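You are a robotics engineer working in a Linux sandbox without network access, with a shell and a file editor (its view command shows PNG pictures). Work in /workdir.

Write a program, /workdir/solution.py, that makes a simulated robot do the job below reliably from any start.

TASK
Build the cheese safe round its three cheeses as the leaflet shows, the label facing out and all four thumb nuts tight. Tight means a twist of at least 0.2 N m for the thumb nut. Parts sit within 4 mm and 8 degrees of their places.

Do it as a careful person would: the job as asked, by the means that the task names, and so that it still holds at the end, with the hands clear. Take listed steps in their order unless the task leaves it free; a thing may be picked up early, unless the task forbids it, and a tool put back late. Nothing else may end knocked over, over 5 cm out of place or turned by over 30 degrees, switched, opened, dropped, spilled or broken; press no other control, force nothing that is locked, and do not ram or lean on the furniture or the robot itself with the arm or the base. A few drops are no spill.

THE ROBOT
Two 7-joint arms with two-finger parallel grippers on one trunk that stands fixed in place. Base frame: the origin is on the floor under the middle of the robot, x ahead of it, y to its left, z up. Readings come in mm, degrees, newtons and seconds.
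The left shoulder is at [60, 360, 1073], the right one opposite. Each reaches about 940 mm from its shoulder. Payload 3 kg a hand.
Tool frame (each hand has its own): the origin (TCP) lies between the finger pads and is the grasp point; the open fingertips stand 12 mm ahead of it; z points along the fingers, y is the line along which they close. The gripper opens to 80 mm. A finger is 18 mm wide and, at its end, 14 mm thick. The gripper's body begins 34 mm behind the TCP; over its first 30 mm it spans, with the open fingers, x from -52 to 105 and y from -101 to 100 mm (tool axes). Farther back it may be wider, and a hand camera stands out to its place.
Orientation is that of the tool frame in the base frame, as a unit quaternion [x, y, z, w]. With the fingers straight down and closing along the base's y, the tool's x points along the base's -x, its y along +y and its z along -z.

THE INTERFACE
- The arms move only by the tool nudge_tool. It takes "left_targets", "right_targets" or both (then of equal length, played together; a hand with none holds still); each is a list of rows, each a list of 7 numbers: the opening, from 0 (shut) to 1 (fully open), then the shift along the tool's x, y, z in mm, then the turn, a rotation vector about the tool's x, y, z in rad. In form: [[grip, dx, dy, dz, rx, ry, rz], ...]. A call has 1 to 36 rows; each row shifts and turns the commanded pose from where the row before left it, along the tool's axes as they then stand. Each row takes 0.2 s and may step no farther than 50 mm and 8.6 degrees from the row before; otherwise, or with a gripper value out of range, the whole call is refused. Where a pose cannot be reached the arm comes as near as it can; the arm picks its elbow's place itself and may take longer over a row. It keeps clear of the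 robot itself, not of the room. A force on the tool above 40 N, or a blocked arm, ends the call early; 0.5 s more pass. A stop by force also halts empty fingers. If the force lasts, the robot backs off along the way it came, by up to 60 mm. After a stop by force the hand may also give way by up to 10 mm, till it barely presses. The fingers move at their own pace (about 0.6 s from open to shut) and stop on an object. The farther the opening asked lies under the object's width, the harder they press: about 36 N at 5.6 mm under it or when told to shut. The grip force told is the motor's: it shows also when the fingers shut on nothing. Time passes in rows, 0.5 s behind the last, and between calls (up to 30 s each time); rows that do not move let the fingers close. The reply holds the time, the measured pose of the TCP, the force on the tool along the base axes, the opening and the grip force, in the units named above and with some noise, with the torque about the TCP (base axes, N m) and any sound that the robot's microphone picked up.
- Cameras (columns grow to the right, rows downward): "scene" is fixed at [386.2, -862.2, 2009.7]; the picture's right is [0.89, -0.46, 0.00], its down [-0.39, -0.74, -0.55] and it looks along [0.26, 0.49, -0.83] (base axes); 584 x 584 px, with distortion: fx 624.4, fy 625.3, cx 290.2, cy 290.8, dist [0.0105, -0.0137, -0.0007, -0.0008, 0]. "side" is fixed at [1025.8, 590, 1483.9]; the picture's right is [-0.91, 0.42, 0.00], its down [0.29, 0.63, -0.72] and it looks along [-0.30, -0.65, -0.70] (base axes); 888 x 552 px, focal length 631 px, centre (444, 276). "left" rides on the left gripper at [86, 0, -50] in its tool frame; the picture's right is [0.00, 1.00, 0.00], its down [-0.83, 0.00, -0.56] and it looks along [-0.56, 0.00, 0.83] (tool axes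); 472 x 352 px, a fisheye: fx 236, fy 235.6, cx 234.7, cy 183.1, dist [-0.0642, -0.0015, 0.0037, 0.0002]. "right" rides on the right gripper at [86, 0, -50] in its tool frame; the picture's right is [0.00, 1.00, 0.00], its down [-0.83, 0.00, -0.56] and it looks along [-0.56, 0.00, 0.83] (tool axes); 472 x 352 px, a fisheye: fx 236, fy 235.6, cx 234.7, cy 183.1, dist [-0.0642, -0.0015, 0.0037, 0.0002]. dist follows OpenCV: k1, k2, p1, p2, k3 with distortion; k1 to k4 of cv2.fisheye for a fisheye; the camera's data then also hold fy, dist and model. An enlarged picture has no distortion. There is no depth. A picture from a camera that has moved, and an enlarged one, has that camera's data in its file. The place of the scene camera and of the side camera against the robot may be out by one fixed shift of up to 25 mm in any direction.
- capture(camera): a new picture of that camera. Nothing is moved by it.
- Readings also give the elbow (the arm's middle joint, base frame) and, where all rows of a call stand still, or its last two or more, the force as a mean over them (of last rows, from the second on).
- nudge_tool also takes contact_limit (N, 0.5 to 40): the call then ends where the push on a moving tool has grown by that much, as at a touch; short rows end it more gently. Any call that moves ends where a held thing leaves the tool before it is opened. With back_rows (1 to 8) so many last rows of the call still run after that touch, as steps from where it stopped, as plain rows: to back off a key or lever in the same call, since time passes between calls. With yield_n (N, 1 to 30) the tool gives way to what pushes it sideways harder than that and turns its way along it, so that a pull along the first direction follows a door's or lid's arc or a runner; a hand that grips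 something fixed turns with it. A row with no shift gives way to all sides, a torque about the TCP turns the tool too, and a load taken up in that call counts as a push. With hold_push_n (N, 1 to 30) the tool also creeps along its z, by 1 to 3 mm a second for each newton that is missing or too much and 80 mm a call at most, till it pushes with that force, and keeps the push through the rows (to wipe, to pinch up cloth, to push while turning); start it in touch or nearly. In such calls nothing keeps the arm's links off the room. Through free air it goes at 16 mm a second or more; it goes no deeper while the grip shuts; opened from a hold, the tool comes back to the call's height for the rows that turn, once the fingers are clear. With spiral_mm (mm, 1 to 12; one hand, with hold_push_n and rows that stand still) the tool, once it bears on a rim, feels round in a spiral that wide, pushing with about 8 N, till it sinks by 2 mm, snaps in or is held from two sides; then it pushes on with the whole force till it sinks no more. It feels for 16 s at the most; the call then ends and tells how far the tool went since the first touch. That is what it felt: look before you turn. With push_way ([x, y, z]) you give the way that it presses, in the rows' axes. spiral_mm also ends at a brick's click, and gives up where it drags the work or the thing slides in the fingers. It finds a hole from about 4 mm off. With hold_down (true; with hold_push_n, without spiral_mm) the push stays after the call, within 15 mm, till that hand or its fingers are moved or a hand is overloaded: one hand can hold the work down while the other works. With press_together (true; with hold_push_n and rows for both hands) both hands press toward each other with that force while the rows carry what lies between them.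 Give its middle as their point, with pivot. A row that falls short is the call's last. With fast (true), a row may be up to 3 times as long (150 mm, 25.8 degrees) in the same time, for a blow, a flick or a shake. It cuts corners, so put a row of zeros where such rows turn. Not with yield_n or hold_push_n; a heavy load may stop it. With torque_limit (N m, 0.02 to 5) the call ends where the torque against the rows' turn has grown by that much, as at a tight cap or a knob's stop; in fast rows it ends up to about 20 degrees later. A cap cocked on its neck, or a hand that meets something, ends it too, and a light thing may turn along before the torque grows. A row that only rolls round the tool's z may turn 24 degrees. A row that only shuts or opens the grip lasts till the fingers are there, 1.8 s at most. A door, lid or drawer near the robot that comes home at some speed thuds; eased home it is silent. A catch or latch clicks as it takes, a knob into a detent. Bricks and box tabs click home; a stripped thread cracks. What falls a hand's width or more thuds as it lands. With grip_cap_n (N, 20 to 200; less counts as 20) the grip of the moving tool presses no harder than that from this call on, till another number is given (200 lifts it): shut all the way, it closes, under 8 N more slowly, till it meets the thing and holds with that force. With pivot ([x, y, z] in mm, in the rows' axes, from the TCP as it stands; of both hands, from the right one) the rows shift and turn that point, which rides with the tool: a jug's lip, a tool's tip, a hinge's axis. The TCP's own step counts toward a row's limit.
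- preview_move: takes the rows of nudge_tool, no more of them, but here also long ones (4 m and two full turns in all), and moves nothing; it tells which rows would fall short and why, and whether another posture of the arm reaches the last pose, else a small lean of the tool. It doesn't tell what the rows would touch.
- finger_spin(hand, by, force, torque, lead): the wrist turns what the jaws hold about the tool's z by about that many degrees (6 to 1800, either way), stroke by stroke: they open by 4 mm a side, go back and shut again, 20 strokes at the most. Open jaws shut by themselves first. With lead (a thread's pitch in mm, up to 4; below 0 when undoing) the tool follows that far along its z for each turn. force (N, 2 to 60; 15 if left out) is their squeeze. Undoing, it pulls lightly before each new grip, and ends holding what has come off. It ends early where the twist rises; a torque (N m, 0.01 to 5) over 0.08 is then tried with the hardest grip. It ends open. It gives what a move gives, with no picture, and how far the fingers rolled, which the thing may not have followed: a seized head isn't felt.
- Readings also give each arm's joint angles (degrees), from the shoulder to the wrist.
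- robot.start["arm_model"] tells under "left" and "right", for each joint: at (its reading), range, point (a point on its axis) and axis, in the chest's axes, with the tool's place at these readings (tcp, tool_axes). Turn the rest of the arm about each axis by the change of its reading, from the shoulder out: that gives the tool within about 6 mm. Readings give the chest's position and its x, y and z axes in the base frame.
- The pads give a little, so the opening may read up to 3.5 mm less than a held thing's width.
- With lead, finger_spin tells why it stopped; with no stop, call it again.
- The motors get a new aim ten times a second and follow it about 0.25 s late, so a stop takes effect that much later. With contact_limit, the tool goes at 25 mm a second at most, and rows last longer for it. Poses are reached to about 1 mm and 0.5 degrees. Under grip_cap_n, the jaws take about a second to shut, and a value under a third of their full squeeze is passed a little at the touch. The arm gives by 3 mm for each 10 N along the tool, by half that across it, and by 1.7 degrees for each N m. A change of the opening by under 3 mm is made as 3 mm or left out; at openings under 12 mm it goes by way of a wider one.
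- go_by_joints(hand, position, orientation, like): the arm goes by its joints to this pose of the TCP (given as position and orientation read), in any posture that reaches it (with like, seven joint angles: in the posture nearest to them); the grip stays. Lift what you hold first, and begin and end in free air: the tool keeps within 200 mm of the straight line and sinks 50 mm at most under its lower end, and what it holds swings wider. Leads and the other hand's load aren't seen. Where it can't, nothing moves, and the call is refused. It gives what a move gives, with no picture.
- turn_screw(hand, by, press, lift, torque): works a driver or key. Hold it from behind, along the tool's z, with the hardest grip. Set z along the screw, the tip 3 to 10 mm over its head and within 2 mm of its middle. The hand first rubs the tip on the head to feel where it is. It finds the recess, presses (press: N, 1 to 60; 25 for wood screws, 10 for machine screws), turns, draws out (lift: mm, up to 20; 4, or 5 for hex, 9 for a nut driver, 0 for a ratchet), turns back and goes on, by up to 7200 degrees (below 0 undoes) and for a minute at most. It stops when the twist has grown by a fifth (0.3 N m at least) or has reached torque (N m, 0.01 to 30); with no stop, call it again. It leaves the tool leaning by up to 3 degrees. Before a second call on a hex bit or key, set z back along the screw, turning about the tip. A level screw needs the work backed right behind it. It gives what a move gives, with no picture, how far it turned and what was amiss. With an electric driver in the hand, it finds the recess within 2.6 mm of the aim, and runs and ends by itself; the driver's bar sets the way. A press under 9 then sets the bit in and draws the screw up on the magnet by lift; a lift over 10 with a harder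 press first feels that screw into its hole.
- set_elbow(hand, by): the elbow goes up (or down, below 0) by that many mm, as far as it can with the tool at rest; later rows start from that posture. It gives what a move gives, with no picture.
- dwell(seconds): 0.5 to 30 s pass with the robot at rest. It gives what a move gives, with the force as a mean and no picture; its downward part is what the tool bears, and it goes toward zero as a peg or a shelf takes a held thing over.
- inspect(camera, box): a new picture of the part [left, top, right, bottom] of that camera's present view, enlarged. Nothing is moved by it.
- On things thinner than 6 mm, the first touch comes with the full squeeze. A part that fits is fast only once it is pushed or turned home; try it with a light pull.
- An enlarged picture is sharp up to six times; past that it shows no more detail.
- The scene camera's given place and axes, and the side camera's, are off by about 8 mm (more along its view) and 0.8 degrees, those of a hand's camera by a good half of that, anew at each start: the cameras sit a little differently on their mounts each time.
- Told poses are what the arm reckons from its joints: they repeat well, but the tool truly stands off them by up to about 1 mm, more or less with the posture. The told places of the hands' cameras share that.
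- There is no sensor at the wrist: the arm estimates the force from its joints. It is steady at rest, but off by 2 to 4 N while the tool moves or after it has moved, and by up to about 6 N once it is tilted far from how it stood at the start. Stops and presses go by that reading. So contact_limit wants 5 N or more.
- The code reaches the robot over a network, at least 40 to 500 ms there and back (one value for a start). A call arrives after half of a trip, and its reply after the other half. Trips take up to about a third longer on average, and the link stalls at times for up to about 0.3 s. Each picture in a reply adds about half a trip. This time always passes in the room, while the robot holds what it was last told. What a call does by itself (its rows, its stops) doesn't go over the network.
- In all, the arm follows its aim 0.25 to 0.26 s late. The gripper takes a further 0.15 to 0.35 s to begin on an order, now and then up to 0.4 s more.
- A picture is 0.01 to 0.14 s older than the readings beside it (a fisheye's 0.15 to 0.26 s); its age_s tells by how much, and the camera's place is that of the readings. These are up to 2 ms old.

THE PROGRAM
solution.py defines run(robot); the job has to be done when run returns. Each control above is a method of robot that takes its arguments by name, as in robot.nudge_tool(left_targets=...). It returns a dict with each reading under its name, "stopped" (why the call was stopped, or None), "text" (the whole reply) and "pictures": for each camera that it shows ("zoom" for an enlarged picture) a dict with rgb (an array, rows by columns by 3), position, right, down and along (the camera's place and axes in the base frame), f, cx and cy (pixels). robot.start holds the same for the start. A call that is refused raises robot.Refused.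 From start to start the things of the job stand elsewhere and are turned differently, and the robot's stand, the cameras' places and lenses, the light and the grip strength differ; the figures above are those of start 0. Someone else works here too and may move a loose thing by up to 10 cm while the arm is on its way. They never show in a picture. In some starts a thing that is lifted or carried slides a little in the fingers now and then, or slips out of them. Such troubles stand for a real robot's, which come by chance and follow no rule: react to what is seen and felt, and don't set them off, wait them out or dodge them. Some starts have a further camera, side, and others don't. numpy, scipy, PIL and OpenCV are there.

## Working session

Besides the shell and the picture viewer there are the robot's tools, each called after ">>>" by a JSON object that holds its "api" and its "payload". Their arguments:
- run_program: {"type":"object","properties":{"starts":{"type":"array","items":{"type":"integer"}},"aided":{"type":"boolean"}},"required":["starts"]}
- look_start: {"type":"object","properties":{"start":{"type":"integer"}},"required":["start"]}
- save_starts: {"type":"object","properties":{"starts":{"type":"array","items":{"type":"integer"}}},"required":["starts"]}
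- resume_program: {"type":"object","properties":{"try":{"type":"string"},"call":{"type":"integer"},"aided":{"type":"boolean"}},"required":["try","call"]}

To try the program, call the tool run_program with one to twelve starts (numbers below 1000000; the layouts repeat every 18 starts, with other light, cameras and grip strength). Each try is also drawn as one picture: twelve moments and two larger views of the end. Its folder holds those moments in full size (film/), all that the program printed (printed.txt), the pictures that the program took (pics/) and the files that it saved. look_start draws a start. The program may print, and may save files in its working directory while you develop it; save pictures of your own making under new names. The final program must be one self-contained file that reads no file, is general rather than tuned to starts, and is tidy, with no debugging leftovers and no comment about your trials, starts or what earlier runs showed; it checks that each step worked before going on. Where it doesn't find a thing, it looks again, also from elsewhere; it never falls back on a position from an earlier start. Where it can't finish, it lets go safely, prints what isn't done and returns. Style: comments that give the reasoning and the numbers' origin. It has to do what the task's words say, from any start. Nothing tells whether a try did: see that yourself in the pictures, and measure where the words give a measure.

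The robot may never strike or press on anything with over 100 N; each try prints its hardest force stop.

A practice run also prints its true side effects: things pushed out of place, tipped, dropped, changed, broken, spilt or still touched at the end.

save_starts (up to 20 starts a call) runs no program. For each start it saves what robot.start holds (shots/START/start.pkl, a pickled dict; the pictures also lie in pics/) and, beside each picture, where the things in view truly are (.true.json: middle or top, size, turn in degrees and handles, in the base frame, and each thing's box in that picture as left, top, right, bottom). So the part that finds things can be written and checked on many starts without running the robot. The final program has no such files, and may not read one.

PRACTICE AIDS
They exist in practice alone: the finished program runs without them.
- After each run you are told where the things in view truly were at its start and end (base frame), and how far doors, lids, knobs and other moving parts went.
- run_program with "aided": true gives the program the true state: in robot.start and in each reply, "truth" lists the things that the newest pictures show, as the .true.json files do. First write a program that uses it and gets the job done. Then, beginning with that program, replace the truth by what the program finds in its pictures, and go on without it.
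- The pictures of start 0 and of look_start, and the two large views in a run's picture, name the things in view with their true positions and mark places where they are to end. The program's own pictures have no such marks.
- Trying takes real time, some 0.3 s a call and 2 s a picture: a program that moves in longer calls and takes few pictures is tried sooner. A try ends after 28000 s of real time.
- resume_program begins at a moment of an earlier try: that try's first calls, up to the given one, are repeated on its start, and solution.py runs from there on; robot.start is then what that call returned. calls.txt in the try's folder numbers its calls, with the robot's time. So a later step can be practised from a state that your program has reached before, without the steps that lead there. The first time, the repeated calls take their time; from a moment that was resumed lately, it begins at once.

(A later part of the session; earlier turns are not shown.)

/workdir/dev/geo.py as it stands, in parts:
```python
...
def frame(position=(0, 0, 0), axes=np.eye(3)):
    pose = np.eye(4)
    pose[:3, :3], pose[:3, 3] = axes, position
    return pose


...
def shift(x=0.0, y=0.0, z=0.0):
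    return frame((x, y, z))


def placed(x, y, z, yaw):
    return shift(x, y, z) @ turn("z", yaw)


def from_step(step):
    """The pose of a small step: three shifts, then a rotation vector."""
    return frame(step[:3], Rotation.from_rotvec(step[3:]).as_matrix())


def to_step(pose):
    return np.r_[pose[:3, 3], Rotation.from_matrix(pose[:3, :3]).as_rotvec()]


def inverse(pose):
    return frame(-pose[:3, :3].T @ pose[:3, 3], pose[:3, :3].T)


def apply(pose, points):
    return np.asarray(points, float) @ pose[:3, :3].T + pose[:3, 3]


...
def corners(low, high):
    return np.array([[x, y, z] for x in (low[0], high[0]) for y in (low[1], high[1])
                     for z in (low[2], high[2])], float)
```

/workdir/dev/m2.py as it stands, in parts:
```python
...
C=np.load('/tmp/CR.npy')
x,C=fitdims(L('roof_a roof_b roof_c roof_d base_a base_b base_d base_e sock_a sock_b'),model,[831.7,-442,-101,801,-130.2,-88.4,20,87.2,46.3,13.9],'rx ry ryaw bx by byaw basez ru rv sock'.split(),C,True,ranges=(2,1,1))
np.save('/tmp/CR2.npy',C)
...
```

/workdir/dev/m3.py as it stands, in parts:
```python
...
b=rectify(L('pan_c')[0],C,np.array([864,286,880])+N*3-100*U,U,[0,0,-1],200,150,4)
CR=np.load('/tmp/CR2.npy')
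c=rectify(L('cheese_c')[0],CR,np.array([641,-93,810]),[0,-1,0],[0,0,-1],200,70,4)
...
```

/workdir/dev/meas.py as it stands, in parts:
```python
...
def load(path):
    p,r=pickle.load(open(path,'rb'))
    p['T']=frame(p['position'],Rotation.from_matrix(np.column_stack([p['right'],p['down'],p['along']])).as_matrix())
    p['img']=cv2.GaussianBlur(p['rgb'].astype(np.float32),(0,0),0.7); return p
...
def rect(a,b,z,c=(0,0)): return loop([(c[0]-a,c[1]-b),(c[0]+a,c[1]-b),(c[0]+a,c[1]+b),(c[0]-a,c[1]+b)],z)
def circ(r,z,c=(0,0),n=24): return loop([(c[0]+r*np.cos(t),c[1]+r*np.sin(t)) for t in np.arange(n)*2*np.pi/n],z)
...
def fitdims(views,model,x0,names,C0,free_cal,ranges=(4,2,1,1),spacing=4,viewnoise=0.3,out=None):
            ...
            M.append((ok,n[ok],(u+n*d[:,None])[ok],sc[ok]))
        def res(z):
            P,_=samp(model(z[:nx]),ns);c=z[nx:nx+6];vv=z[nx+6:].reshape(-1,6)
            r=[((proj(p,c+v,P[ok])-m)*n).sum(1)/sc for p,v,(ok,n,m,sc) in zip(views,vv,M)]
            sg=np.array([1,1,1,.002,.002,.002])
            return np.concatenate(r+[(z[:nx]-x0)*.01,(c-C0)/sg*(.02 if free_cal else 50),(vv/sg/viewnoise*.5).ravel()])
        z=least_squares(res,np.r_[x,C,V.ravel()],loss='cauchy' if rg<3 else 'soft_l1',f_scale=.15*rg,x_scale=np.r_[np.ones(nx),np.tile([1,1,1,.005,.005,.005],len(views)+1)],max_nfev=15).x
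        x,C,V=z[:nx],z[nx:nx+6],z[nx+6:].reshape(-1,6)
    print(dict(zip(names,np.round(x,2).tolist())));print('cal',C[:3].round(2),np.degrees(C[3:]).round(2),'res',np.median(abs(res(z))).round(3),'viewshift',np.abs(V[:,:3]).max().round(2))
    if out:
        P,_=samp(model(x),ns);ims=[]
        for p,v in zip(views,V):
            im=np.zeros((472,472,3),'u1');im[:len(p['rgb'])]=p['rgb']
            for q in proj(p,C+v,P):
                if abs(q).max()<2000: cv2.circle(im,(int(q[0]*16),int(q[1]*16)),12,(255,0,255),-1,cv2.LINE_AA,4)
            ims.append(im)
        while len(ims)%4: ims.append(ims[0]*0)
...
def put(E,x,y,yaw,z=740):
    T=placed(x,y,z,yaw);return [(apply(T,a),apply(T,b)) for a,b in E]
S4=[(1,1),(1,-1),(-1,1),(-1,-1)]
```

View /tmp/a.png

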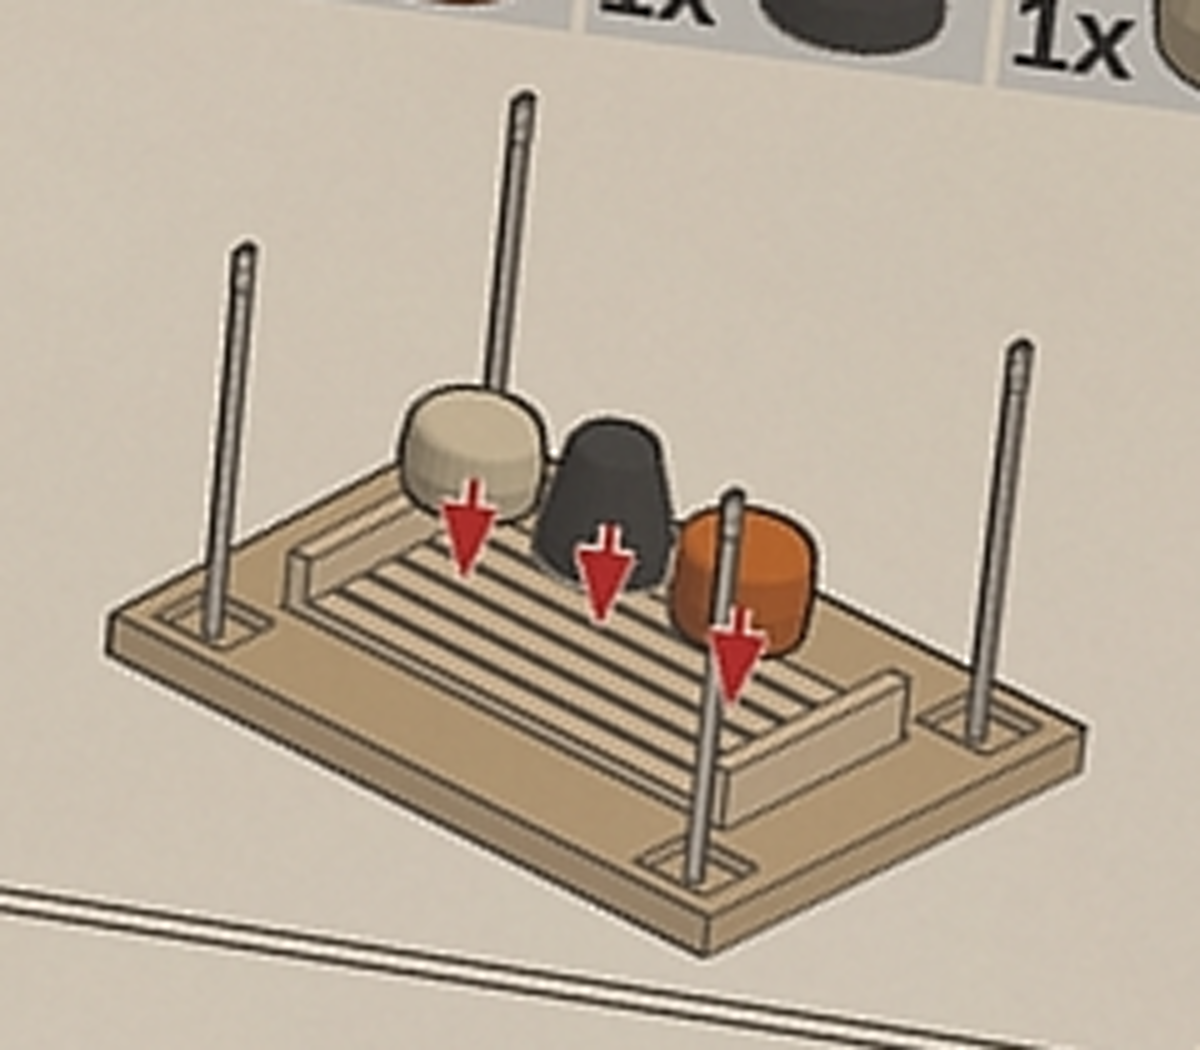

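```bash
cd /workdir/dev; cat > m4.py <<'EOF'
exec(open('/workdir/dev/meas.py').read())
import glob
np.set_printoptions(suppress=True)
def rel(p,r,h):
    T=frame(r[h+'_position'],Rotation.from_quat(r[h+'_orientation']).as_matrix())
    M=inverse(T)@frame(p['position'],np.column_stack([p['right'],p['down'],p['along']])); return np.r_[M[:3,3],np.degrees(np.arctan2(-M[0,2],M[2,2])),np.degrees(M[1,2]),np.degrees(M[0,0])]
A={'left':[],'right':[]}
for f in sorted(glob.glob(f'/workdir/runs/006_start0/*.pkl')):
    p,r=pickle.load(open(f,'rb'))
    h='left' if np.linalg.norm(p['position']-r['left_position'])<110 else 'right'
    A[h].append(rel(p,r,h))
for h in A: print(h,np.mean(A[h],0).round(2),np.std(A[h],0).round(2))
for h in A:
    B=[]
    for s in range(18):
        r=pickle.load(open(f'/workdir/shots/{s}/start.pkl','rb')); B.append(rel(r['pictures'][h],r,h))
    print(h,np.mean(B,0).round(2),np.std(B,0).round(2))
EOF
python3 m4.py
```

```text
left [ 85.95   0.3  -50.39  34.28   0.08   0.08] [0.34 0.26 0.11 0.11 0.1  0.03]
right [ 86.37  -0.03 -49.51  34.33   0.06   0.08] [0.29 0.28 0.21 0.08 0.1  0.05]
left [ 86.12  -0.07 -50.38  34.2    0.     0.03] [0.38 0.4  0.18 0.07 0.06 0.05]
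right [ 86.18   0.04 -49.58  34.21   0.02   0.01] [0.26 0.31 0.19 0.07 0.06 0.04]
```

```bash
cd /workdir/dev; cat > m5.py <<'EOF'
exec(open('/workdir/dev/meas.py').read().replace("'viewshift',np.abs(V[:,:3]).max().round(2)","'viewshift',V[:,:3].std(0).round(2),np.degrees(V[:,3:]).std(0).round(3)"))
D='/workdir/runs/006_start0/'
a=np.radians(34.2); MOUNT=frame((86,0,-50),np.array([[0,1,0],[-np.cos(a),0,-np.sin(a)],[-np.sin(a),0,np.cos(a)]]).T)
def L(s,mode):
    o=[]
    for n in s.split():
        p=load(D+n+'.pkl'); r=pickle.load(open(D+n+'.pkl','rb'))[1]
        if mode: p['T']=frame(r['right_position'],Rotation.from_quat(r['right_orientation']).as_matrix())@MOUNT
        o.append(p)
    return o
def model(x):
    E=put(rect(118,93,10)+sum([circ(4.5,10,(a*95,b*70),8) for a,b in S4],[]),*x[:3])
    E+=put(rect(118,93,20)+rect(87.25,46.35,20)+sum([rect(13.9,13.9,20,(a*95,b*70)) for a,b in S4],[]),*x[3:6])
    return E
C=np.load('/tmp/CR2.npy')
for mode in (0,1):
    fitdims(L('roof_a roof_b roof_c roof_d base_a base_b base_d base_e',mode),model,[831.7,-442,-101,801,-130.2,-88.4],'rx ry ryaw bx by byaw'.split(),C,True,ranges=(2,1,1))
EOF
python3 m5.py
```

```text
{'rx': 831.44, 'ry': -441.97, 'ryaw': -100.99, 'bx': 800.95, 'by': -130.1, 'byaw': -88.49}
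cal [-4.58 -1.7  -3.73] [-0.18  0.35 -0.18] res 0.07 viewshift [0.2  0.18 0.06] [0.092 0.1   0.075]
{'rx': 831.56, 'ry': -441.68, 'ryaw': -101.03, 'bx': 801.23, 'by': -129.81, 'byaw': -88.51}
cal [-4.47 -2.25 -3.38] [-0.34  0.47 -0.17] res 0.067 viewshift [0.15 0.23 0.18] [0.058 0.037 0.064]
```

```bash
cd /workdir/dev; cat > shapes.py <<'EOF'


# ----------------------------------------------------------------------------
# The parts. Sizes are measured from enlarged pictures; each part's origin is
# the middle of its underside.
# ----------------------------------------------------------------------------

TABLE = 740.0                       # height of the table top
TABLE_AREA = ((547, -752), (990, 552))   # its usable part; the leaflet stands behind
FLOOR, DECK, ROD_TOP = 14.0, 20.0, 166.0  # base: recess and sockets, top face, rod tips
RODS = [(95, 70), (-95, 70), (95, -70), (-95, -70)]
POST_HEIGHT, PANEL_HEIGHT, SLAT_TOP = 130.0, 123.0, 10.8
EAVES = FLOOR + POST_HEIGHT         # the roof lies on the posts
SLATE_TOP, STAND_FLOOR = 8.0, 8.0   # what the cheeses and the panels stand on at first


def outline(points, z):
    return [((*a, z), (*b, z)) for a, b in zip(points, points[1:] + points[:1])]


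def rectangle(half_x, half_y, z, at=(0, 0)):
    return outline([(at[0] + sx * half_x, at[1] + sy * half_y)
                    for sx, sy in ((-1, -1), (1, -1), (1, 1), (-1, 1))], z)


def circle(radius, z, at=(0, 0)):
    angles = np.arange(16) * np.pi / 8
    return outline([(at[0] + radius * np.cos(a), at[1] + radius * np.sin(a)) for a in angles], z)


def block(half_x, half_y, low, high, at=(0, 0)):
    return (at[0] - half_x, at[1] - half_y, low), (at[0] + half_x, at[1] + half_y, high)


def uprights(points, low, high):
    return [((*p, low), (*p, high)) for p in points]


def block_edges(half_x, half_y, low, high, at=(0, 0)):
    foot = rectangle(half_x, half_y, low, at)
    return foot + rectangle(half_x, half_y, high, at) + uprights([a[:2] for a, _ in foot], low, high)


def along_edges(edges, spacing):
    """Points on the edges, with the edges' directions there."""
    points, directions = [np.zeros((0, 3))], [np.zeros((0, 3))]
    for a, b in np.array(edges, float):
        length = np.linalg.norm(b - a)
        count = max(1, round(length / spacing))
        points.append(a + np.outer((np.arange(count) + 0.5) / count, b - a))
        directions.append(np.tile((b - a) / length, (count, 1)))
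    return np.vstack(points), np.vstack(directions)


def skin_of(boxes, spacing):
    """Points along the edges of boxes; they stand for them in clearance checks."""
    points = []
    for low, high in boxes:
        middle, half = (low + high) / 2, (high - low) / 2
        edges = block_edges(half[0], half[1], low[2], high[2], middle[:2])
        points += [along_edges(edges, spacing)[0], corners(low, high)]
    return np.vstack(points)


class Shape:
    """Boxes hide things and are in the way, edges are what a picture shows.
    Rounds are turned bodies (x, y, [(radius, z), ...]), seen by their outline."""

    def __init__(self, boxes=(), edges=(), rounds=(), spacing=5.0, top=None, colour=None):
        self.boxes = np.array(boxes, float).reshape(-1, 2, 3)
        self.points, self.directions = along_edges(edges, spacing)
        self.spacing, self.top, self.colour = spacing, top, colour
        angles = np.arange(40) * np.pi / 20
        self.rounds = [np.array([(x + r * np.cos(a), y + r * np.sin(a), z)
                                 for r, z in profile for a in angles]) for x, y, profile in rounds]
        around = [(body.min(0), body.max(0)) for body in self.rounds]
        self.bulk = np.array(list(self.boxes) + around)
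        self.low, self.high = self.bulk[:, 0].min(0), self.bulk[:, 1].max(0)
        self.skin = skin_of(self.bulk, 6.0)

    def seen_from(self, eye):
        """Edge points and directions for an eye at this place of the shape's frame."""
        points, directions = [self.points], [self.directions]
        for body in self.rounds:
            rays = body - eye
            ahead = rays.mean(0) / np.linalg.norm(rays.mean(0))
            across = np.linalg.svd(ahead[None])[2][1:]
            flat = rays @ across.T / np.maximum(rays @ ahead, 1.0)[:, None]
            rim = body[cv2.convexHull((1000 * flat).astype(np.float32), returnPoints=False)[:, 0]]
            more = along_edges(list(zip(rim, np.roll(rim, -1, 0))), min(self.spacing, 2.0))
            points.append(more[0])
            directions.append(more[1])
        return np.vstack(points), np.vstack(directions)


def base_shape():
    edges = block_edges(118, 93, 0, DECK) + rectangle(87.25, 46.35, DECK)
    for rod in RODS:
        edges += rectangle(13.9, 13.9, DECK, rod)
    rods = [block(2.9, 2.9, DECK, ROD_TOP, rod) for rod in RODS]
    return Shape([block(118, 93, 0, DECK)] + rods, edges, top=DECK, colour="wood")


def rack_shape():
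    boxes = [block(78, 45, 0, SLAT_TOP)]
    edges = [((-76, y, SLAT_TOP), (76, y, SLAT_TOP))
             for slat in range(6) for y in (15.4 * slat - 45, 15.4 * slat - 32)]
    for end in (-82, 82):
        boxes.append(block(4, 45, 0, 28, (end, 0)))
        edges += block_edges(3.85, 44.85, 0, 27.7, (end, 0))    # the bars' edges are eased
    return Shape(boxes, edges, top=SLAT_TOP, colour="wood")


def post_shape():
    """The grooves, 8 wide and 6 deep, lie in the +x and +y faces."""
    section = [(-13, -13), (13, -13), (13, -4), (7, -4), (7, 4), (13, 4),
               (13, 13), (4, 13), (4, 7), (-4, 7), (-4, 13), (-13, 13)]
    edges = outline(section, POST_HEIGHT) + circle(4.05, POST_HEIGHT) + outline(section, 0)
    edges += uprights([p for p in section if 13 in np.abs(p)], 0, POST_HEIGHT)
    pieces = [(-13, -13, 7, 7), (7, -13, 13, -4), (-13, 7, -4, 13), (4, 4, 13, 13)]
    boxes = [((a, b, 0), (c, d, POST_HEIGHT)) for a, b, c, d in pieces]
    return Shape(boxes, edges, spacing=2.5, top=POST_HEIGHT, colour="wood")


def panel_shape(half, colour):
    """A frame 6 thick with rails of 14 and stiles of 20; the gauze hides nothing."""
    boxes = [block(half, 3, 0, 14), block(half, 3, 109, PANEL_HEIGHT),
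             block(10, 3, 14, 109, (10 - half, 0)), block(10, 3, 14, 109, (half - 10, 0))]
    edges = block_edges(half, 3, 0, PANEL_HEIGHT) + block_edges(half - 20, 3, 14, 109)
    return Shape(boxes, edges, spacing=4.0, top=PANEL_HEIGHT, colour=colour)


def roof_shape():
    edges = block_edges(118, 93, 0, 10)
    for rod in RODS:
        edges += circle(4.5, 10, rod)
    return Shape([block(118, 93, 0, 10), block(45, 8, 10, 34)], edges, top=10.0, colour="wood")


def turned_shape(profile, top, colour):
    return Shape(rounds=[(0, 0, profile)], spacing=2.0, top=top, colour=colour)


SHAPES = {
    "base": base_shape(),
    "rack": rack_shape(),
    "post": post_shape(),
    "roof": roof_shape(),
    "long panel": panel_shape(87, "cream"),
    "short panel": panel_shape(62, "cream"),
    "labelled panel": panel_shape(87, "blue"),
    "nut": turned_shape([(12.4, 0), (12.5, 13), (10.4, 16), (6, 17.6), (1, 18)], 13.0, "brass"),
    "goat cheese": turned_shape([(18.5, 0), (21.3, 3), (22.4, 10), (22.4, 18), (21, 27), (18, 30.5)], 20.0, "white"),
    "washed cheese": turned_shape([(19, 0), (21.3, 3), (22, 10), (22, 24), (21, 33), (18, 36)], 22.0, "orange"),
    "ashed cheese": turned_shape([(20, 0), (22, 3), (21.5, 8), (13.5, 44), (10, 47.5)], 22.0, "grey"),
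    "slate": Shape([block(115, 35, 0, SLATE_TOP)], block_edges(115, 35, 0, SLATE_TOP), top=SLATE_TOP, colour="dark"),
    "rod tip": Shape(rounds=[(0, 0, [(2.9, -11), (2.9, -1), (2, 0)])], spacing=1.0),
}


class Part:
    """A thing with its pose: in the base frame, or in the tool frame of the hand that holds it."""

    def __init__(self, kind, pose, hand=None, shape=None):
        self.kind, self.pose, self.hand = kind, pose, hand
        self.shape = shape or SHAPES[kind]
        self.done = False

    @property
    def place(self):
        return self.pose[:3, 3]


def hand_boxes(opening):
    """The gripper in its tool frame: fingertips, fingers, body, wrist, a box
    on its back, and the camera on its stalk."""
    boxes = [block(24, 102, -48, -34), block(35, 104, -160, -48), block(46, 46, -250, -95),
             ((-52, -17, -100), (-24, 17, -40)), ((24, -6, -105), (85, 6, -56)), ((74, -13, -80), (110, 13, -39))]
    for side in (-1, 1):
        boxes.append(block(9, 7, -6, 12, (0, side * (opening / 2 + 7))))
        boxes.append(block(10.5, 10, -20, -6, (0, side * (opening / 2 + 11))))
        boxes.append(block(10.5, 13, -34, -20, (0, side * (opening / 2 + 14))))
    return np.array(boxes, float)
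EOF
cat > vision.py <<'EOF'


# ----------------------------------------------------------------------------
# Pictures, and fitting the parts' edges to them
# ----------------------------------------------------------------------------

def nominal_mount():
    """The hand camera's frame (right, down, along) in the tool frame."""
    c, s = np.cos(np.radians(34.2)), np.sin(np.radians(34.2))
    return frame((86, 0, -50), np.array([[0, 1, 0], [-c, 0, -s], [-s, 0, c]]).T)


def spread(x, y, z, rx, ry, rz):
    """Standard deviations of a step, given in mm and degrees."""
    return np.r_[x, y, z, np.radians([rx, ry, rz])]


# How far a pose may be from the guess. A standing thing is free in its plane;
# a held one can slide and swing between the pads only (tool axes).
STANDING = spread(10, 10, 0.3, 0.1, 0.1, 10)
STANDING_ROUND = spread(10, 10, 0.3, 0.1, 0.1, 0.01)
GRIPPED = spread(4, 0.7, 4, 0.7, 5, 0.7)
GRIPPED_ROUND = spread(4, 0.7, 3, 0.5, 1, 0.01)
UNBOUND = spread(20, 20, 10, 2, 2, 10)
MOUNT_ERROR = spread(5, 5, 5, 0.6, 0.6, 0.6)        # as the robot's description gives it
ARM_ERROR = spread(0.3, 0.3, 0.3, 0.06, 0.06, 0.06)  # told against true pose, view by view


class Camera:
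    def __init__(self, hand):
        self.hand, self.mount = hand, nominal_mount()
        self.lens = None            # data of the full picture
        self.table_colour = None    # the table's colour in it, as a white balance


def to_pixels(lens, points):
    """Project points that are given in the camera's frame."""
    x, y, z = points.T
    if lens.get("model") == "fisheye":
        radius = np.maximum(np.hypot(x, y), 1e-9)
        angle = np.minimum(np.arctan2(radius, z), 1.6)
        scale = angle * np.polyval(np.r_[np.array(lens["dist"])[::-1], 1.0], angle ** 2) / radius
    else:
        scale = 1 / np.maximum(z, 1e-3)
    return np.column_stack([lens["cx"] + lens["f"] * scale * x,
                            lens["cy"] + lens.get("fy", lens["f"]) * scale * y])


def blocked(eye, points, boxes):
    """Which lines of sight from the eye to the points pass through one of the boxes?"""
    if not len(boxes) or not len(points):
        return np.zeros(len(points), bool)
    rays = points - eye
    rays = np.where(np.abs(rays) < 1e-9, 1e-9, rays)[:, None]
    a, b = (boxes[:, 0] - eye) / rays, (boxes[:, 1] - eye) / rays
    enter, leave = np.minimum(a, b).max(2), np.maximum(a, b).min(2)
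    return ((enter < leave) & (enter < 1) & (leave > 0)).any(1)


def grown(boxes, by):
    return boxes + np.array([[-by], [by]])


class View:
    """One picture of a hand camera, with the tool's pose when it was taken."""

    def __init__(self, picture, camera, tool, opening):
        self.lens = {key: value for key, value in picture.items() if key != "rgb"}
        self.rgb = cv2.GaussianBlur(picture["rgb"].astype(np.float32), (0, 0), 0.7)
        self.camera, self.tool = camera, tool
        self.error = np.eye(4)      # how far the tool truly stood off its told pose
        boxes = hand_boxes(opening)
        self.fingers = grown(np.r_[boxes[:1], boxes[6:]], 1.0)

    def eye(self):
        return self.tool @ self.error @ self.camera.mount

    def seen_pose(self, part):
        """The part's pose in the camera's frame."""
        if part.hand == self.camera.hand:
            return inverse(self.camera.mount) @ part.pose
        return inverse(self.eye()) @ part.pose

    def shows(self, points):
        """Which points (camera frame) lie in the picture and clear of the hand?"""
        pixels = to_pixels(self.lens, points)
        height, width = self.rgb.shape[:2]
        good = (points[:, 2] > 5) & (pixels > 3).all(1) & (pixels < (width - 4, height - 4)).all(1)
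        # The lens gives a round picture, 60 degrees to each side.
        good &= points[:, 2] > np.cos(np.radians(57)) * np.linalg.norm(points, axis=1)
        mount = self.camera.mount
        good[good] = ~blocked(mount[:3, 3], apply(mount, points[good]), self.fingers)
        return good

    def colours(self, pixels):
        pixels = np.asarray(pixels, np.float32)
        return cv2.remap(self.rgb, pixels[..., 0], pixels[..., 1], cv2.INTER_LINEAR,
                         borderMode=cv2.BORDER_REPLICATE)


def step_jacobian(points, gradients):
    """How gradient . point changes with a small step of the points' frame."""
    return np.hstack([gradients, np.cross(points, gradients)])


class Trace:
    """The edge points of one part that one view can show, and how strong an
    edge the picture has at each distance across them."""

    def __init__(self, view, part, others, reach):
        self.view, self.part = view, part
        pose = view.seen_pose(part)
        eye = inverse(pose)[:3, 3]
        points, directions = part.shape.seen_from(eye)
        keep = view.shows(apply(pose, points))
        keep[keep] = ~blocked(eye, points[keep], grown(part.shape.boxes, -0.35))
        for other in others:
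            if other is not part and keep.any():
                into = inverse(view.seen_pose(other))
                keep[keep] = ~blocked(into[:3, 3], apply(into @ pose, points[keep]), other.shape.bulk)
        rays = points - eye
        keep &= np.linalg.norm(np.cross(rays, directions), axis=1) > 0.2 * np.linalg.norm(rays, axis=1)
        self.points, directions = points[keep], directions[keep]
        self.count = len(self.points)
        if not self.count:
            return
        seen = apply(pose, self.points)
        self.pixels = to_pixels(view.lens, seen)
        tangents = to_pixels(view.lens, apply(pose, self.points + 0.1 * directions)) - self.pixels
        tangents /= np.linalg.norm(tangents, axis=1)[:, None]
        self.normals = tangents[:, ::-1] * (1, -1)
        self.scale = view.lens["f"] / np.linalg.norm(seen, axis=1)      # pixels per mm
        width = int(min(reach * np.median(self.scale), 90)) + 3
        self.pitch = 0.5 if width < 25 else 1.0
        offsets = np.arange(-width, width + 0.1, self.pitch)
        across = self.pixels[:, None] + offsets[None, :, None] * self.normals[:, None]
        profile = sum(view.colours(across + k * tangents[:, None]) for k in (-1.5, 0, 1.5)) / 3
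        # Contrast per pixel against the brightness there, so that shade and exposure don't count.
        change = np.linalg.norm(profile[:, 2:] - profile[:, :-2], axis=2) / (2 * self.pitch)
        self.strength = change / (np.linalg.norm(profile[:, 1:-1], axis=2) + 30)
        self.offsets = offsets[1:-1]

    def pick_edges(self, reach):
        """Take the likeliest edge within about `reach` mm of each point."""
        s, rows = self.strength, np.arange(self.count)
        peak = np.zeros_like(s)
        peak[:, 1:-1] = (s[:, 1:-1] >= s[:, 2:]) & (s[:, 1:-1] > s[:, :-2])
        self.window = np.maximum(reach * self.scale, 1.5)
        nearness = np.exp(-(self.offsets / self.window[:, None]) ** 2)
        best = np.argmax(peak * np.sqrt(s) * nearness, 1).clip(1, s.shape[1] - 2)
        before, at, after = s[rows, best - 1], s[rows, best], s[rows, best + 1]
        offset = self.offsets[best] + 0.5 * self.pitch * (before - after) / np.minimum(before - 2 * at + after, -1e-9)
        self.weight = peak[rows, best] * np.clip((at - 0.008) / 0.03, 0, 1)
        self.found = self.pixels + offset.clip(-99, 99)[:, None] * self.normals

    def linearise(self):
        """Misfit in pixels, and its change with steps of the part, the mount and the tool."""
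        view, part = self.view, self.part
        pose = view.seen_pose(part)
        seen = apply(pose, self.points)
        pixels = to_pixels(view.lens, seen)
        gradients = np.column_stack([((to_pixels(view.lens, seen + 0.01 * axis) - pixels) * self.normals).sum(1)
                                     for axis in np.eye(3)]) / 0.01
        mount = view.camera.mount
        in_tool = step_jacobian(apply(mount, seen), gradients @ mount[:3, :3].T)
        if part.hand == view.camera.hand:
            by_part, by_tool = in_tool, 0 * in_tool
        else:
            by_part, by_tool = step_jacobian(self.points, gradients @ pose[:3, :3]), -in_tool
        misfit = ((pixels - self.found) * self.normals).sum(1)
        return misfit, by_part, -step_jacobian(seen, gradients), by_tool


def stepped(part, pose, step):
    """Steps of a held part are taken in the tool's axes, those of others in their own."""
    return from_step(step) @ pose if part.hand else pose @ from_step(step)


def solve(traces, priors, calibrate=False):
    """Robust least squares over the parts' poses, each view's arm error and,
    on request, the cameras' mounts. priors: {part: (guess, spread)}."""
    views = list(dict.fromkeys(t.view for t in traces))
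    cameras = list(dict.fromkeys(v.camera for v in views)) if calibrate else []
    unknowns = list(priors) + (views if len(views) > 1 else []) + cameras
    slot = {u: slice(6 * i, 6 * i + 6) for i, u in enumerate(unknowns)}
    for _ in range(4):
        normal, right = np.zeros((6 * len(unknowns),) * 2), np.zeros(6 * len(unknowns))
        for unknown, s in slot.items():
            if unknown in priors:
                guess, sigma = priors[unknown]
                off = unknown.pose @ inverse(guess) if unknown.hand else inverse(guess) @ unknown.pose
            elif unknown in views:
                off, sigma = unknown.error, ARM_ERROR
            else:
                off, sigma = inverse(nominal_mount()) @ unknown.mount, MOUNT_ERROR
            normal[s, s] += np.diag(sigma ** -2)
            right[s] -= to_step(off) / sigma ** 2
        for trace in traces:
            misfit, *jacobians = trace.linearise()
            # Neighbouring points share their errors, so each counts as rather uncertain.
            noise = np.hypot(0.5, 0.4 * trace.scale)
            weight = trace.weight / (noise ** 2 * (1 + (2.5 * misfit / trace.window) ** 2) ** 2)
            blocks = [(slot[u], j) for u, j in zip((trace.part, trace.view.camera, trace.view), jacobians) if u in slot]
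            for s, j in blocks:
                right[s] -= j.T @ (weight * misfit)
                for t, k in blocks:
                    normal[s, t] += j.T @ (weight[:, None] * k)
        step = np.linalg.solve(normal, right)
        for unknown, s in slot.items():
            if unknown in priors:
                unknown.pose = stepped(unknown, unknown.pose, step[s])
            elif unknown in views:
                unknown.error = unknown.error @ from_step(step[s])
            else:
                unknown.mount = unknown.mount @ from_step(step[s])


def traces_of(views, parts, others, reach):
    traces = [Trace(view, part, others, 2 * reach) for view in views for part in parts]
    traces = [t for t in traces if t.count >= 8]
    for trace in traces:
        trace.pick_edges(reach)
    return traces


def snap(part, views, others, sigma, reach):
    """Try a grid of steps in the part's three freest directions and take the
    one that lays most of its edges on edges of the pictures."""
    traces = traces_of(views, [part], others, reach)
    if not traces:
        return
    by_part = [t.linearise()[1] for t in traces]
    motion = np.sqrt(np.mean(np.vstack([j / t.scale[:, None] for j, t in zip(by_part, traces)]) ** 2, 0))
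    free = np.argsort(-motion * sigma)[:3]
    limit = np.minimum(0.7 * reach / np.maximum(motion[free], 1e-9), 2.5 * sigma[free])
    counts = np.clip(np.ceil(9 * limit * motion[free] / (0.7 * reach)), 0, 9).astype(int)
    grid = np.stack(np.meshgrid(*[np.linspace(-m, m, 2 * n + 1) for m, n in zip(limit, counts)]), -1).reshape(-1, 3)
    score, total = np.zeros(len(grid)), 0
    for trace, jacobian in zip(traces, by_part):
        some = slice(None, None, 1 + trace.count // 250)
        blur = max(1, int(0.1 * reach * np.median(trace.scale) / trace.pitch))
        strength = trace.strength[some] / (trace.strength[some] + 0.04)
        strength = cv2.blur(cv2.dilate(strength, np.ones((1, 2 * (blur // 2) + 1))), (2 * blur + 1, 1))
        index = (grid @ jacobian[some][:, free].T - trace.offsets[0]) / trace.pitch
        index = np.rint(index).astype(int).clip(0, strength.shape[1] - 1)
        score += strength[np.arange(len(strength)), index].sum(1)
        total += len(strength)
    step = np.zeros(6)
    step[free] = grid[np.argmax(score / total - 0.01 * ((grid / limit) ** 2).sum(1))]
    part.pose = stepped(part, part.pose, step)


def support(traces, part):
    """The share of the part's visible edge points that lie on an edge of the pictures."""
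    hits = [t.weight * (np.abs(t.linearise()[0]) < np.maximum(0.5 * t.scale, 0.7)) for t in traces if t.part is part]
    return float(np.mean(np.concatenate(hits))) if hits else 0.0


def fit(views, freedoms, others=(), reach=6.0):
    """Fit parts ({part: spread}) that lie within `reach` mm of their poses. Returns each part's support."""
    others = list(dict.fromkeys([*others, *freedoms]))
    priors = {part: (part.pose, sigma) for part, sigma in freedoms.items()}
    for part, sigma in freedoms.items():
        for width in (reach, reach / 3):
            if width >= 2:
                snap(part, views, others, sigma, width)
    for width in (1.5, 0.8, 0.6):
        traces = traces_of(views, freedoms, others, width)
        solve(traces, priors)
    return {part: support(traces, part) for part in freedoms}
EOF
cat > devtools.py <<'EOF'
import pickle, json, glob, time
np.set_printoptions(suppress=True,precision=2,linewidth=160)
def load_view(path,cams):
    p,r=pickle.load(open(path,'rb'))
    h='left' if np.linalg.norm(p['position']-r['left_position'])<110 else 'right'
    return View(p,cams[h],frame(r[h+'_position'],Rotation.from_quat(r[h+'_orientation']).as_matrix()),r[h+'_gripper_width'])
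KIND={'cheese safe base':'base','grooved post':'post','slatted rack':'rack','long gauze panel':'long panel','short gauze panel':'short panel','labelled gauze panel':'labelled panel','cheese safe roof':'roof','thumb nut':'nut'}
def truth_parts(s):
    T={}
    for f in glob.glob(f'/workdir/shots/{s}/pics/*.true.json'):
        for t in json.load(open(f))['things']: T[(t['name'],tuple(t['centre']))]=t
    out=[]
    for t in T.values():
        k=KIND.get(t['name'],t['name']); P=placed(*t['centre'][:2],t['foot_top_z'][0],t['yaw'])
        if k=='labelled panel': P=P@shift(y=5.5)
        out.append(Part(k,P))
    return out
def overlay(view,parts,others=(),scale=1):
    im=cv2.resize(view.rgb.clip(0,255).astype('u1'),None,fx=scale,fy=scale,interpolation=cv2.INTER_CUBIC)
    for t in traces_of([view],parts,list(parts)+list(others),0.6):
        good=t.weight*(np.abs(t.linearise()[0])<np.maximum(.5*t.scale,.7))>.3
        for q,g in zip((t.pixels+.5)*scale-.5,good): cv2.circle(im,(int(q[0]*16),int(q[1]*16)),11,(0,255,255) if g else (255,0,255),-1,cv2.LINE_AA,4)
    return im
def sheet(ims,out,cols=4):
    h=max(i.shape[0] for i in ims);w=max(i.shape[1] for i in ims);cols=min(cols,len(ims))
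    W=np.zeros((h*((len(ims)+cols-1)//cols),w*cols,3),'u1')
    for k,i in enumerate(ims): W[k//cols*h:k//cols*h+i.shape[0],k%cols*w:k%cols*w+i.shape[1]]=i
    cv2.imwrite(out,W[...,::-1])
EOF
cat > v1.py <<'EOF'
for f in ('geo','shapes','vision','devtools'): exec(open(f'/workdir/dev/{f}.py').read())
for s in (0,2,5,11,12,14):
    cams={h:Camera(h) for h in ('left','right')}
    V={n:load_view(f'/workdir/runs/005_start{s}/{n}.pkl',cams) for n in 'L0 L1 L2 L3 L4 R0 R1 R2 R3 R4'.split()}
    P=truth_parts(s); big=[p for p in P if p.kind in('base','roof','rack')]
    t0=time.time(); traces=[]
    for n,v in V.items():
        for p in big:
            q=Part(p.kind,p.pose)
            if Trace(v,q,P[:0],1).count<0.3*len(q.shape.points) or np.linalg.norm(v.seen_pose(q)[:3,3])>520: continue
            oth=[o for o in P if o is not p]
            snap(q,[v],oth,STANDING,18)
            sup=fit([v],{q:UNBOUND},oth,4)[q]
            if s==0: print(n,p.kind,round(sup,2),to_step(inverse(p.pose)@q.pose)*[1,1,1,57,57,57])
            if sup>0.35:
                t=traces_of([v],[q],oth,0.8)[0]; t.part=p; traces.append(t)
    pri={p:(p.pose,STANDING) for p in big}
    for w in (60,10,2):
        for t in traces: t.window=w*np.ones(t.count)
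        solve(traces,pri,True)
    for w in (1.5,.8):
        traces=traces_of(V.values(),big,P,w); solve(traces,pri,True)
    print(s,'time',time.time()-t0,[(p.kind,(to_step(inverse(pri[p][0])@p.pose)*[1,1,1,57,57,57])) for p in big])
    for h in cams: print(h,to_step(inverse(nominal_mount())@cams[h].mount)*[1,1,1,57,57,57])
    pickle.dump({h:cams[h].mount for h in cams},open(f'/tmp/mount{s}.pkl','wb'))
    if s==14: sheet([overlay(V[n],P,scale=2) for n in 'L2 L3 R3 R4'.split()],'/tmp/a.png',2)
EOF
python3 v1.py
```

```text
L1 base 0.66 [ 1.72 -3.8   5.18  0.09 -0.6  -0.33]
L2 base 0.91 [ 6.12  1.49  7.18  0.85 -0.44 -0.32]
L3 base 0.75 [ 0.79 -3.85  6.56 -0.06 -0.48 -0.24]
R0 base 0.73 [ 1.33 -0.12 -2.63 -0.15 -0.27 -1.1 ]
R0 rack 0.61 [ 2.85 -2.75 -5.96 -1.84 -1.02 -1.86]
R1 rack 0.68 [-0.21  0.96 -1.13  0.02 -0.71 -0.93]
R1 roof 0.94 [ 0.89 -0.68 -3.34 -0.44 -0.16 -0.55]
R2 base 1.0 [ 2.16  3.82  0.95 -0.72  0.73 -1.07]
R2 rack 0.68 [ 0.58  0.59 -1.41 -1.38 -0.02 -0.8 ]
R2 roof 0.73 [ 2.01  0.51 -2.52 -0.37  0.39 -0.74]
R3 base 0.83 [-0.73  2.51 -3.76 -0.27 -0.12 -0.78]
R3 rack 0.95 [-2.61  1.2   0.5   0.25  0.22 -0.6 ]
R3 roof 0.81 [-1.12 -0.23 -2.51 -0.27 -0.35 -0.33]
R4 base 0.85 [ 0.08 -0.08 -1.98  0.62 -0.46 -0.96]
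R4 rack 0.94 [-1.82 -0.96  1.85  0.55  0.4  -0.87]
R4 roof 0.83 [-0.44 -3.14 -0.04  0.27 -0.39 -0.33]
0 time 2.0373315811157227 [('base', array([ 0.29,  0.02,  0.28,  0.22, -0.08, -0.62])), ('rack', array([ 0.19, -0.11, -0.35, -0.02, -0.02, -0.37])), ('roof', array([-0.18, -1.01,  0.08, -0.07,  0.02, -0.06]))]
left [ 0.56  1.64  6.95 -0.13  0.06  0.51]
right [-3.25 -2.26 -2.5  -0.42  0.44 -0.23]
2 time 1.5821871757507324 [('base', array([ 1.32, -0.89,  0.23,  0.25, -0.03, -0.44])), ('rack', array([ 0.47, -0.24,  0.18,  0.04, -0.01,  0.42])), ('roof', array([ 0.64, -0.89, -0.38,  0.01, -0.1 ,  0.03]))]
left [-0.38  1.99 -0.6   0.12 -0.09 -0.1 ]
right [-1.19 -0.79  7.73  0.21 -0.21  0.15]
5 time 1.7128186225891113 [('base', array([ 0.58, -0.73, -0.02,  0.26, -0.03,  0.03])), ('rack', array([-0.21,  0.83,  0.57, -0.05, -0.06,  0.64])), ('roof', array([ 0.41, -0.03, -0.57,  0.03, -0.04,  0.34]))]
left [ 1.33 -2.41 -1.7  -0.2   0.06 -0.53]
right [ 2.95 -1.4  -4.08 -0.34  0.69  0.51]
11 time 1.3676753044128418 [('base', array([0.55, 0.38, 0.28, 0.36, 0.07, 0.08])), ('rack', array([-0.58, -0.01,  0.02,  0.1 , -0.01,  0.32])), ('roof', array([-0.46,  0.44, -0.32,  0.05, -0.08,  0.09]))]
left [-1.99  2.04 -3.05  0.09 -0.16 -0.22]
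right [ 4.1   1.9  -1.78  0.02  0.56  0.42]
12 time 1.3954198360443115 [('base', array([ 0.24, -0.96,  0.23,  0.12, -0.04,  0.28])), ('rack', array([-0.7 , -0.4 ,  0.1 ,  0.04, -0.04, -0.39])), ('roof', array([ 0.26, -1.08, -0.31,  0.05, -0.  , -0.4 ]))]
left [ 1.71  0.37  6.84 -0.71 -0.26  0.36]
right [ 3.4   6.1   6.04 -0.31 -0.4   0.24]
14 time 1.2931854724884033 [('base', array([-0.56, -1.24,  0.06,  0.05,  0.01, -0.31])), ('rack', array([-0.55, -0.71,  0.16,  0.06,  0.07,  0.33])), ('roof', array([-0.01, -0.26, -0.22,  0.  , -0.05,  0.49]))]
left [ 0.93  1.86 -2.32  0.05  0.51 -0.43]
right [-0.32 -0.26  4.09 -0.22 -0.06 -0.08]
```

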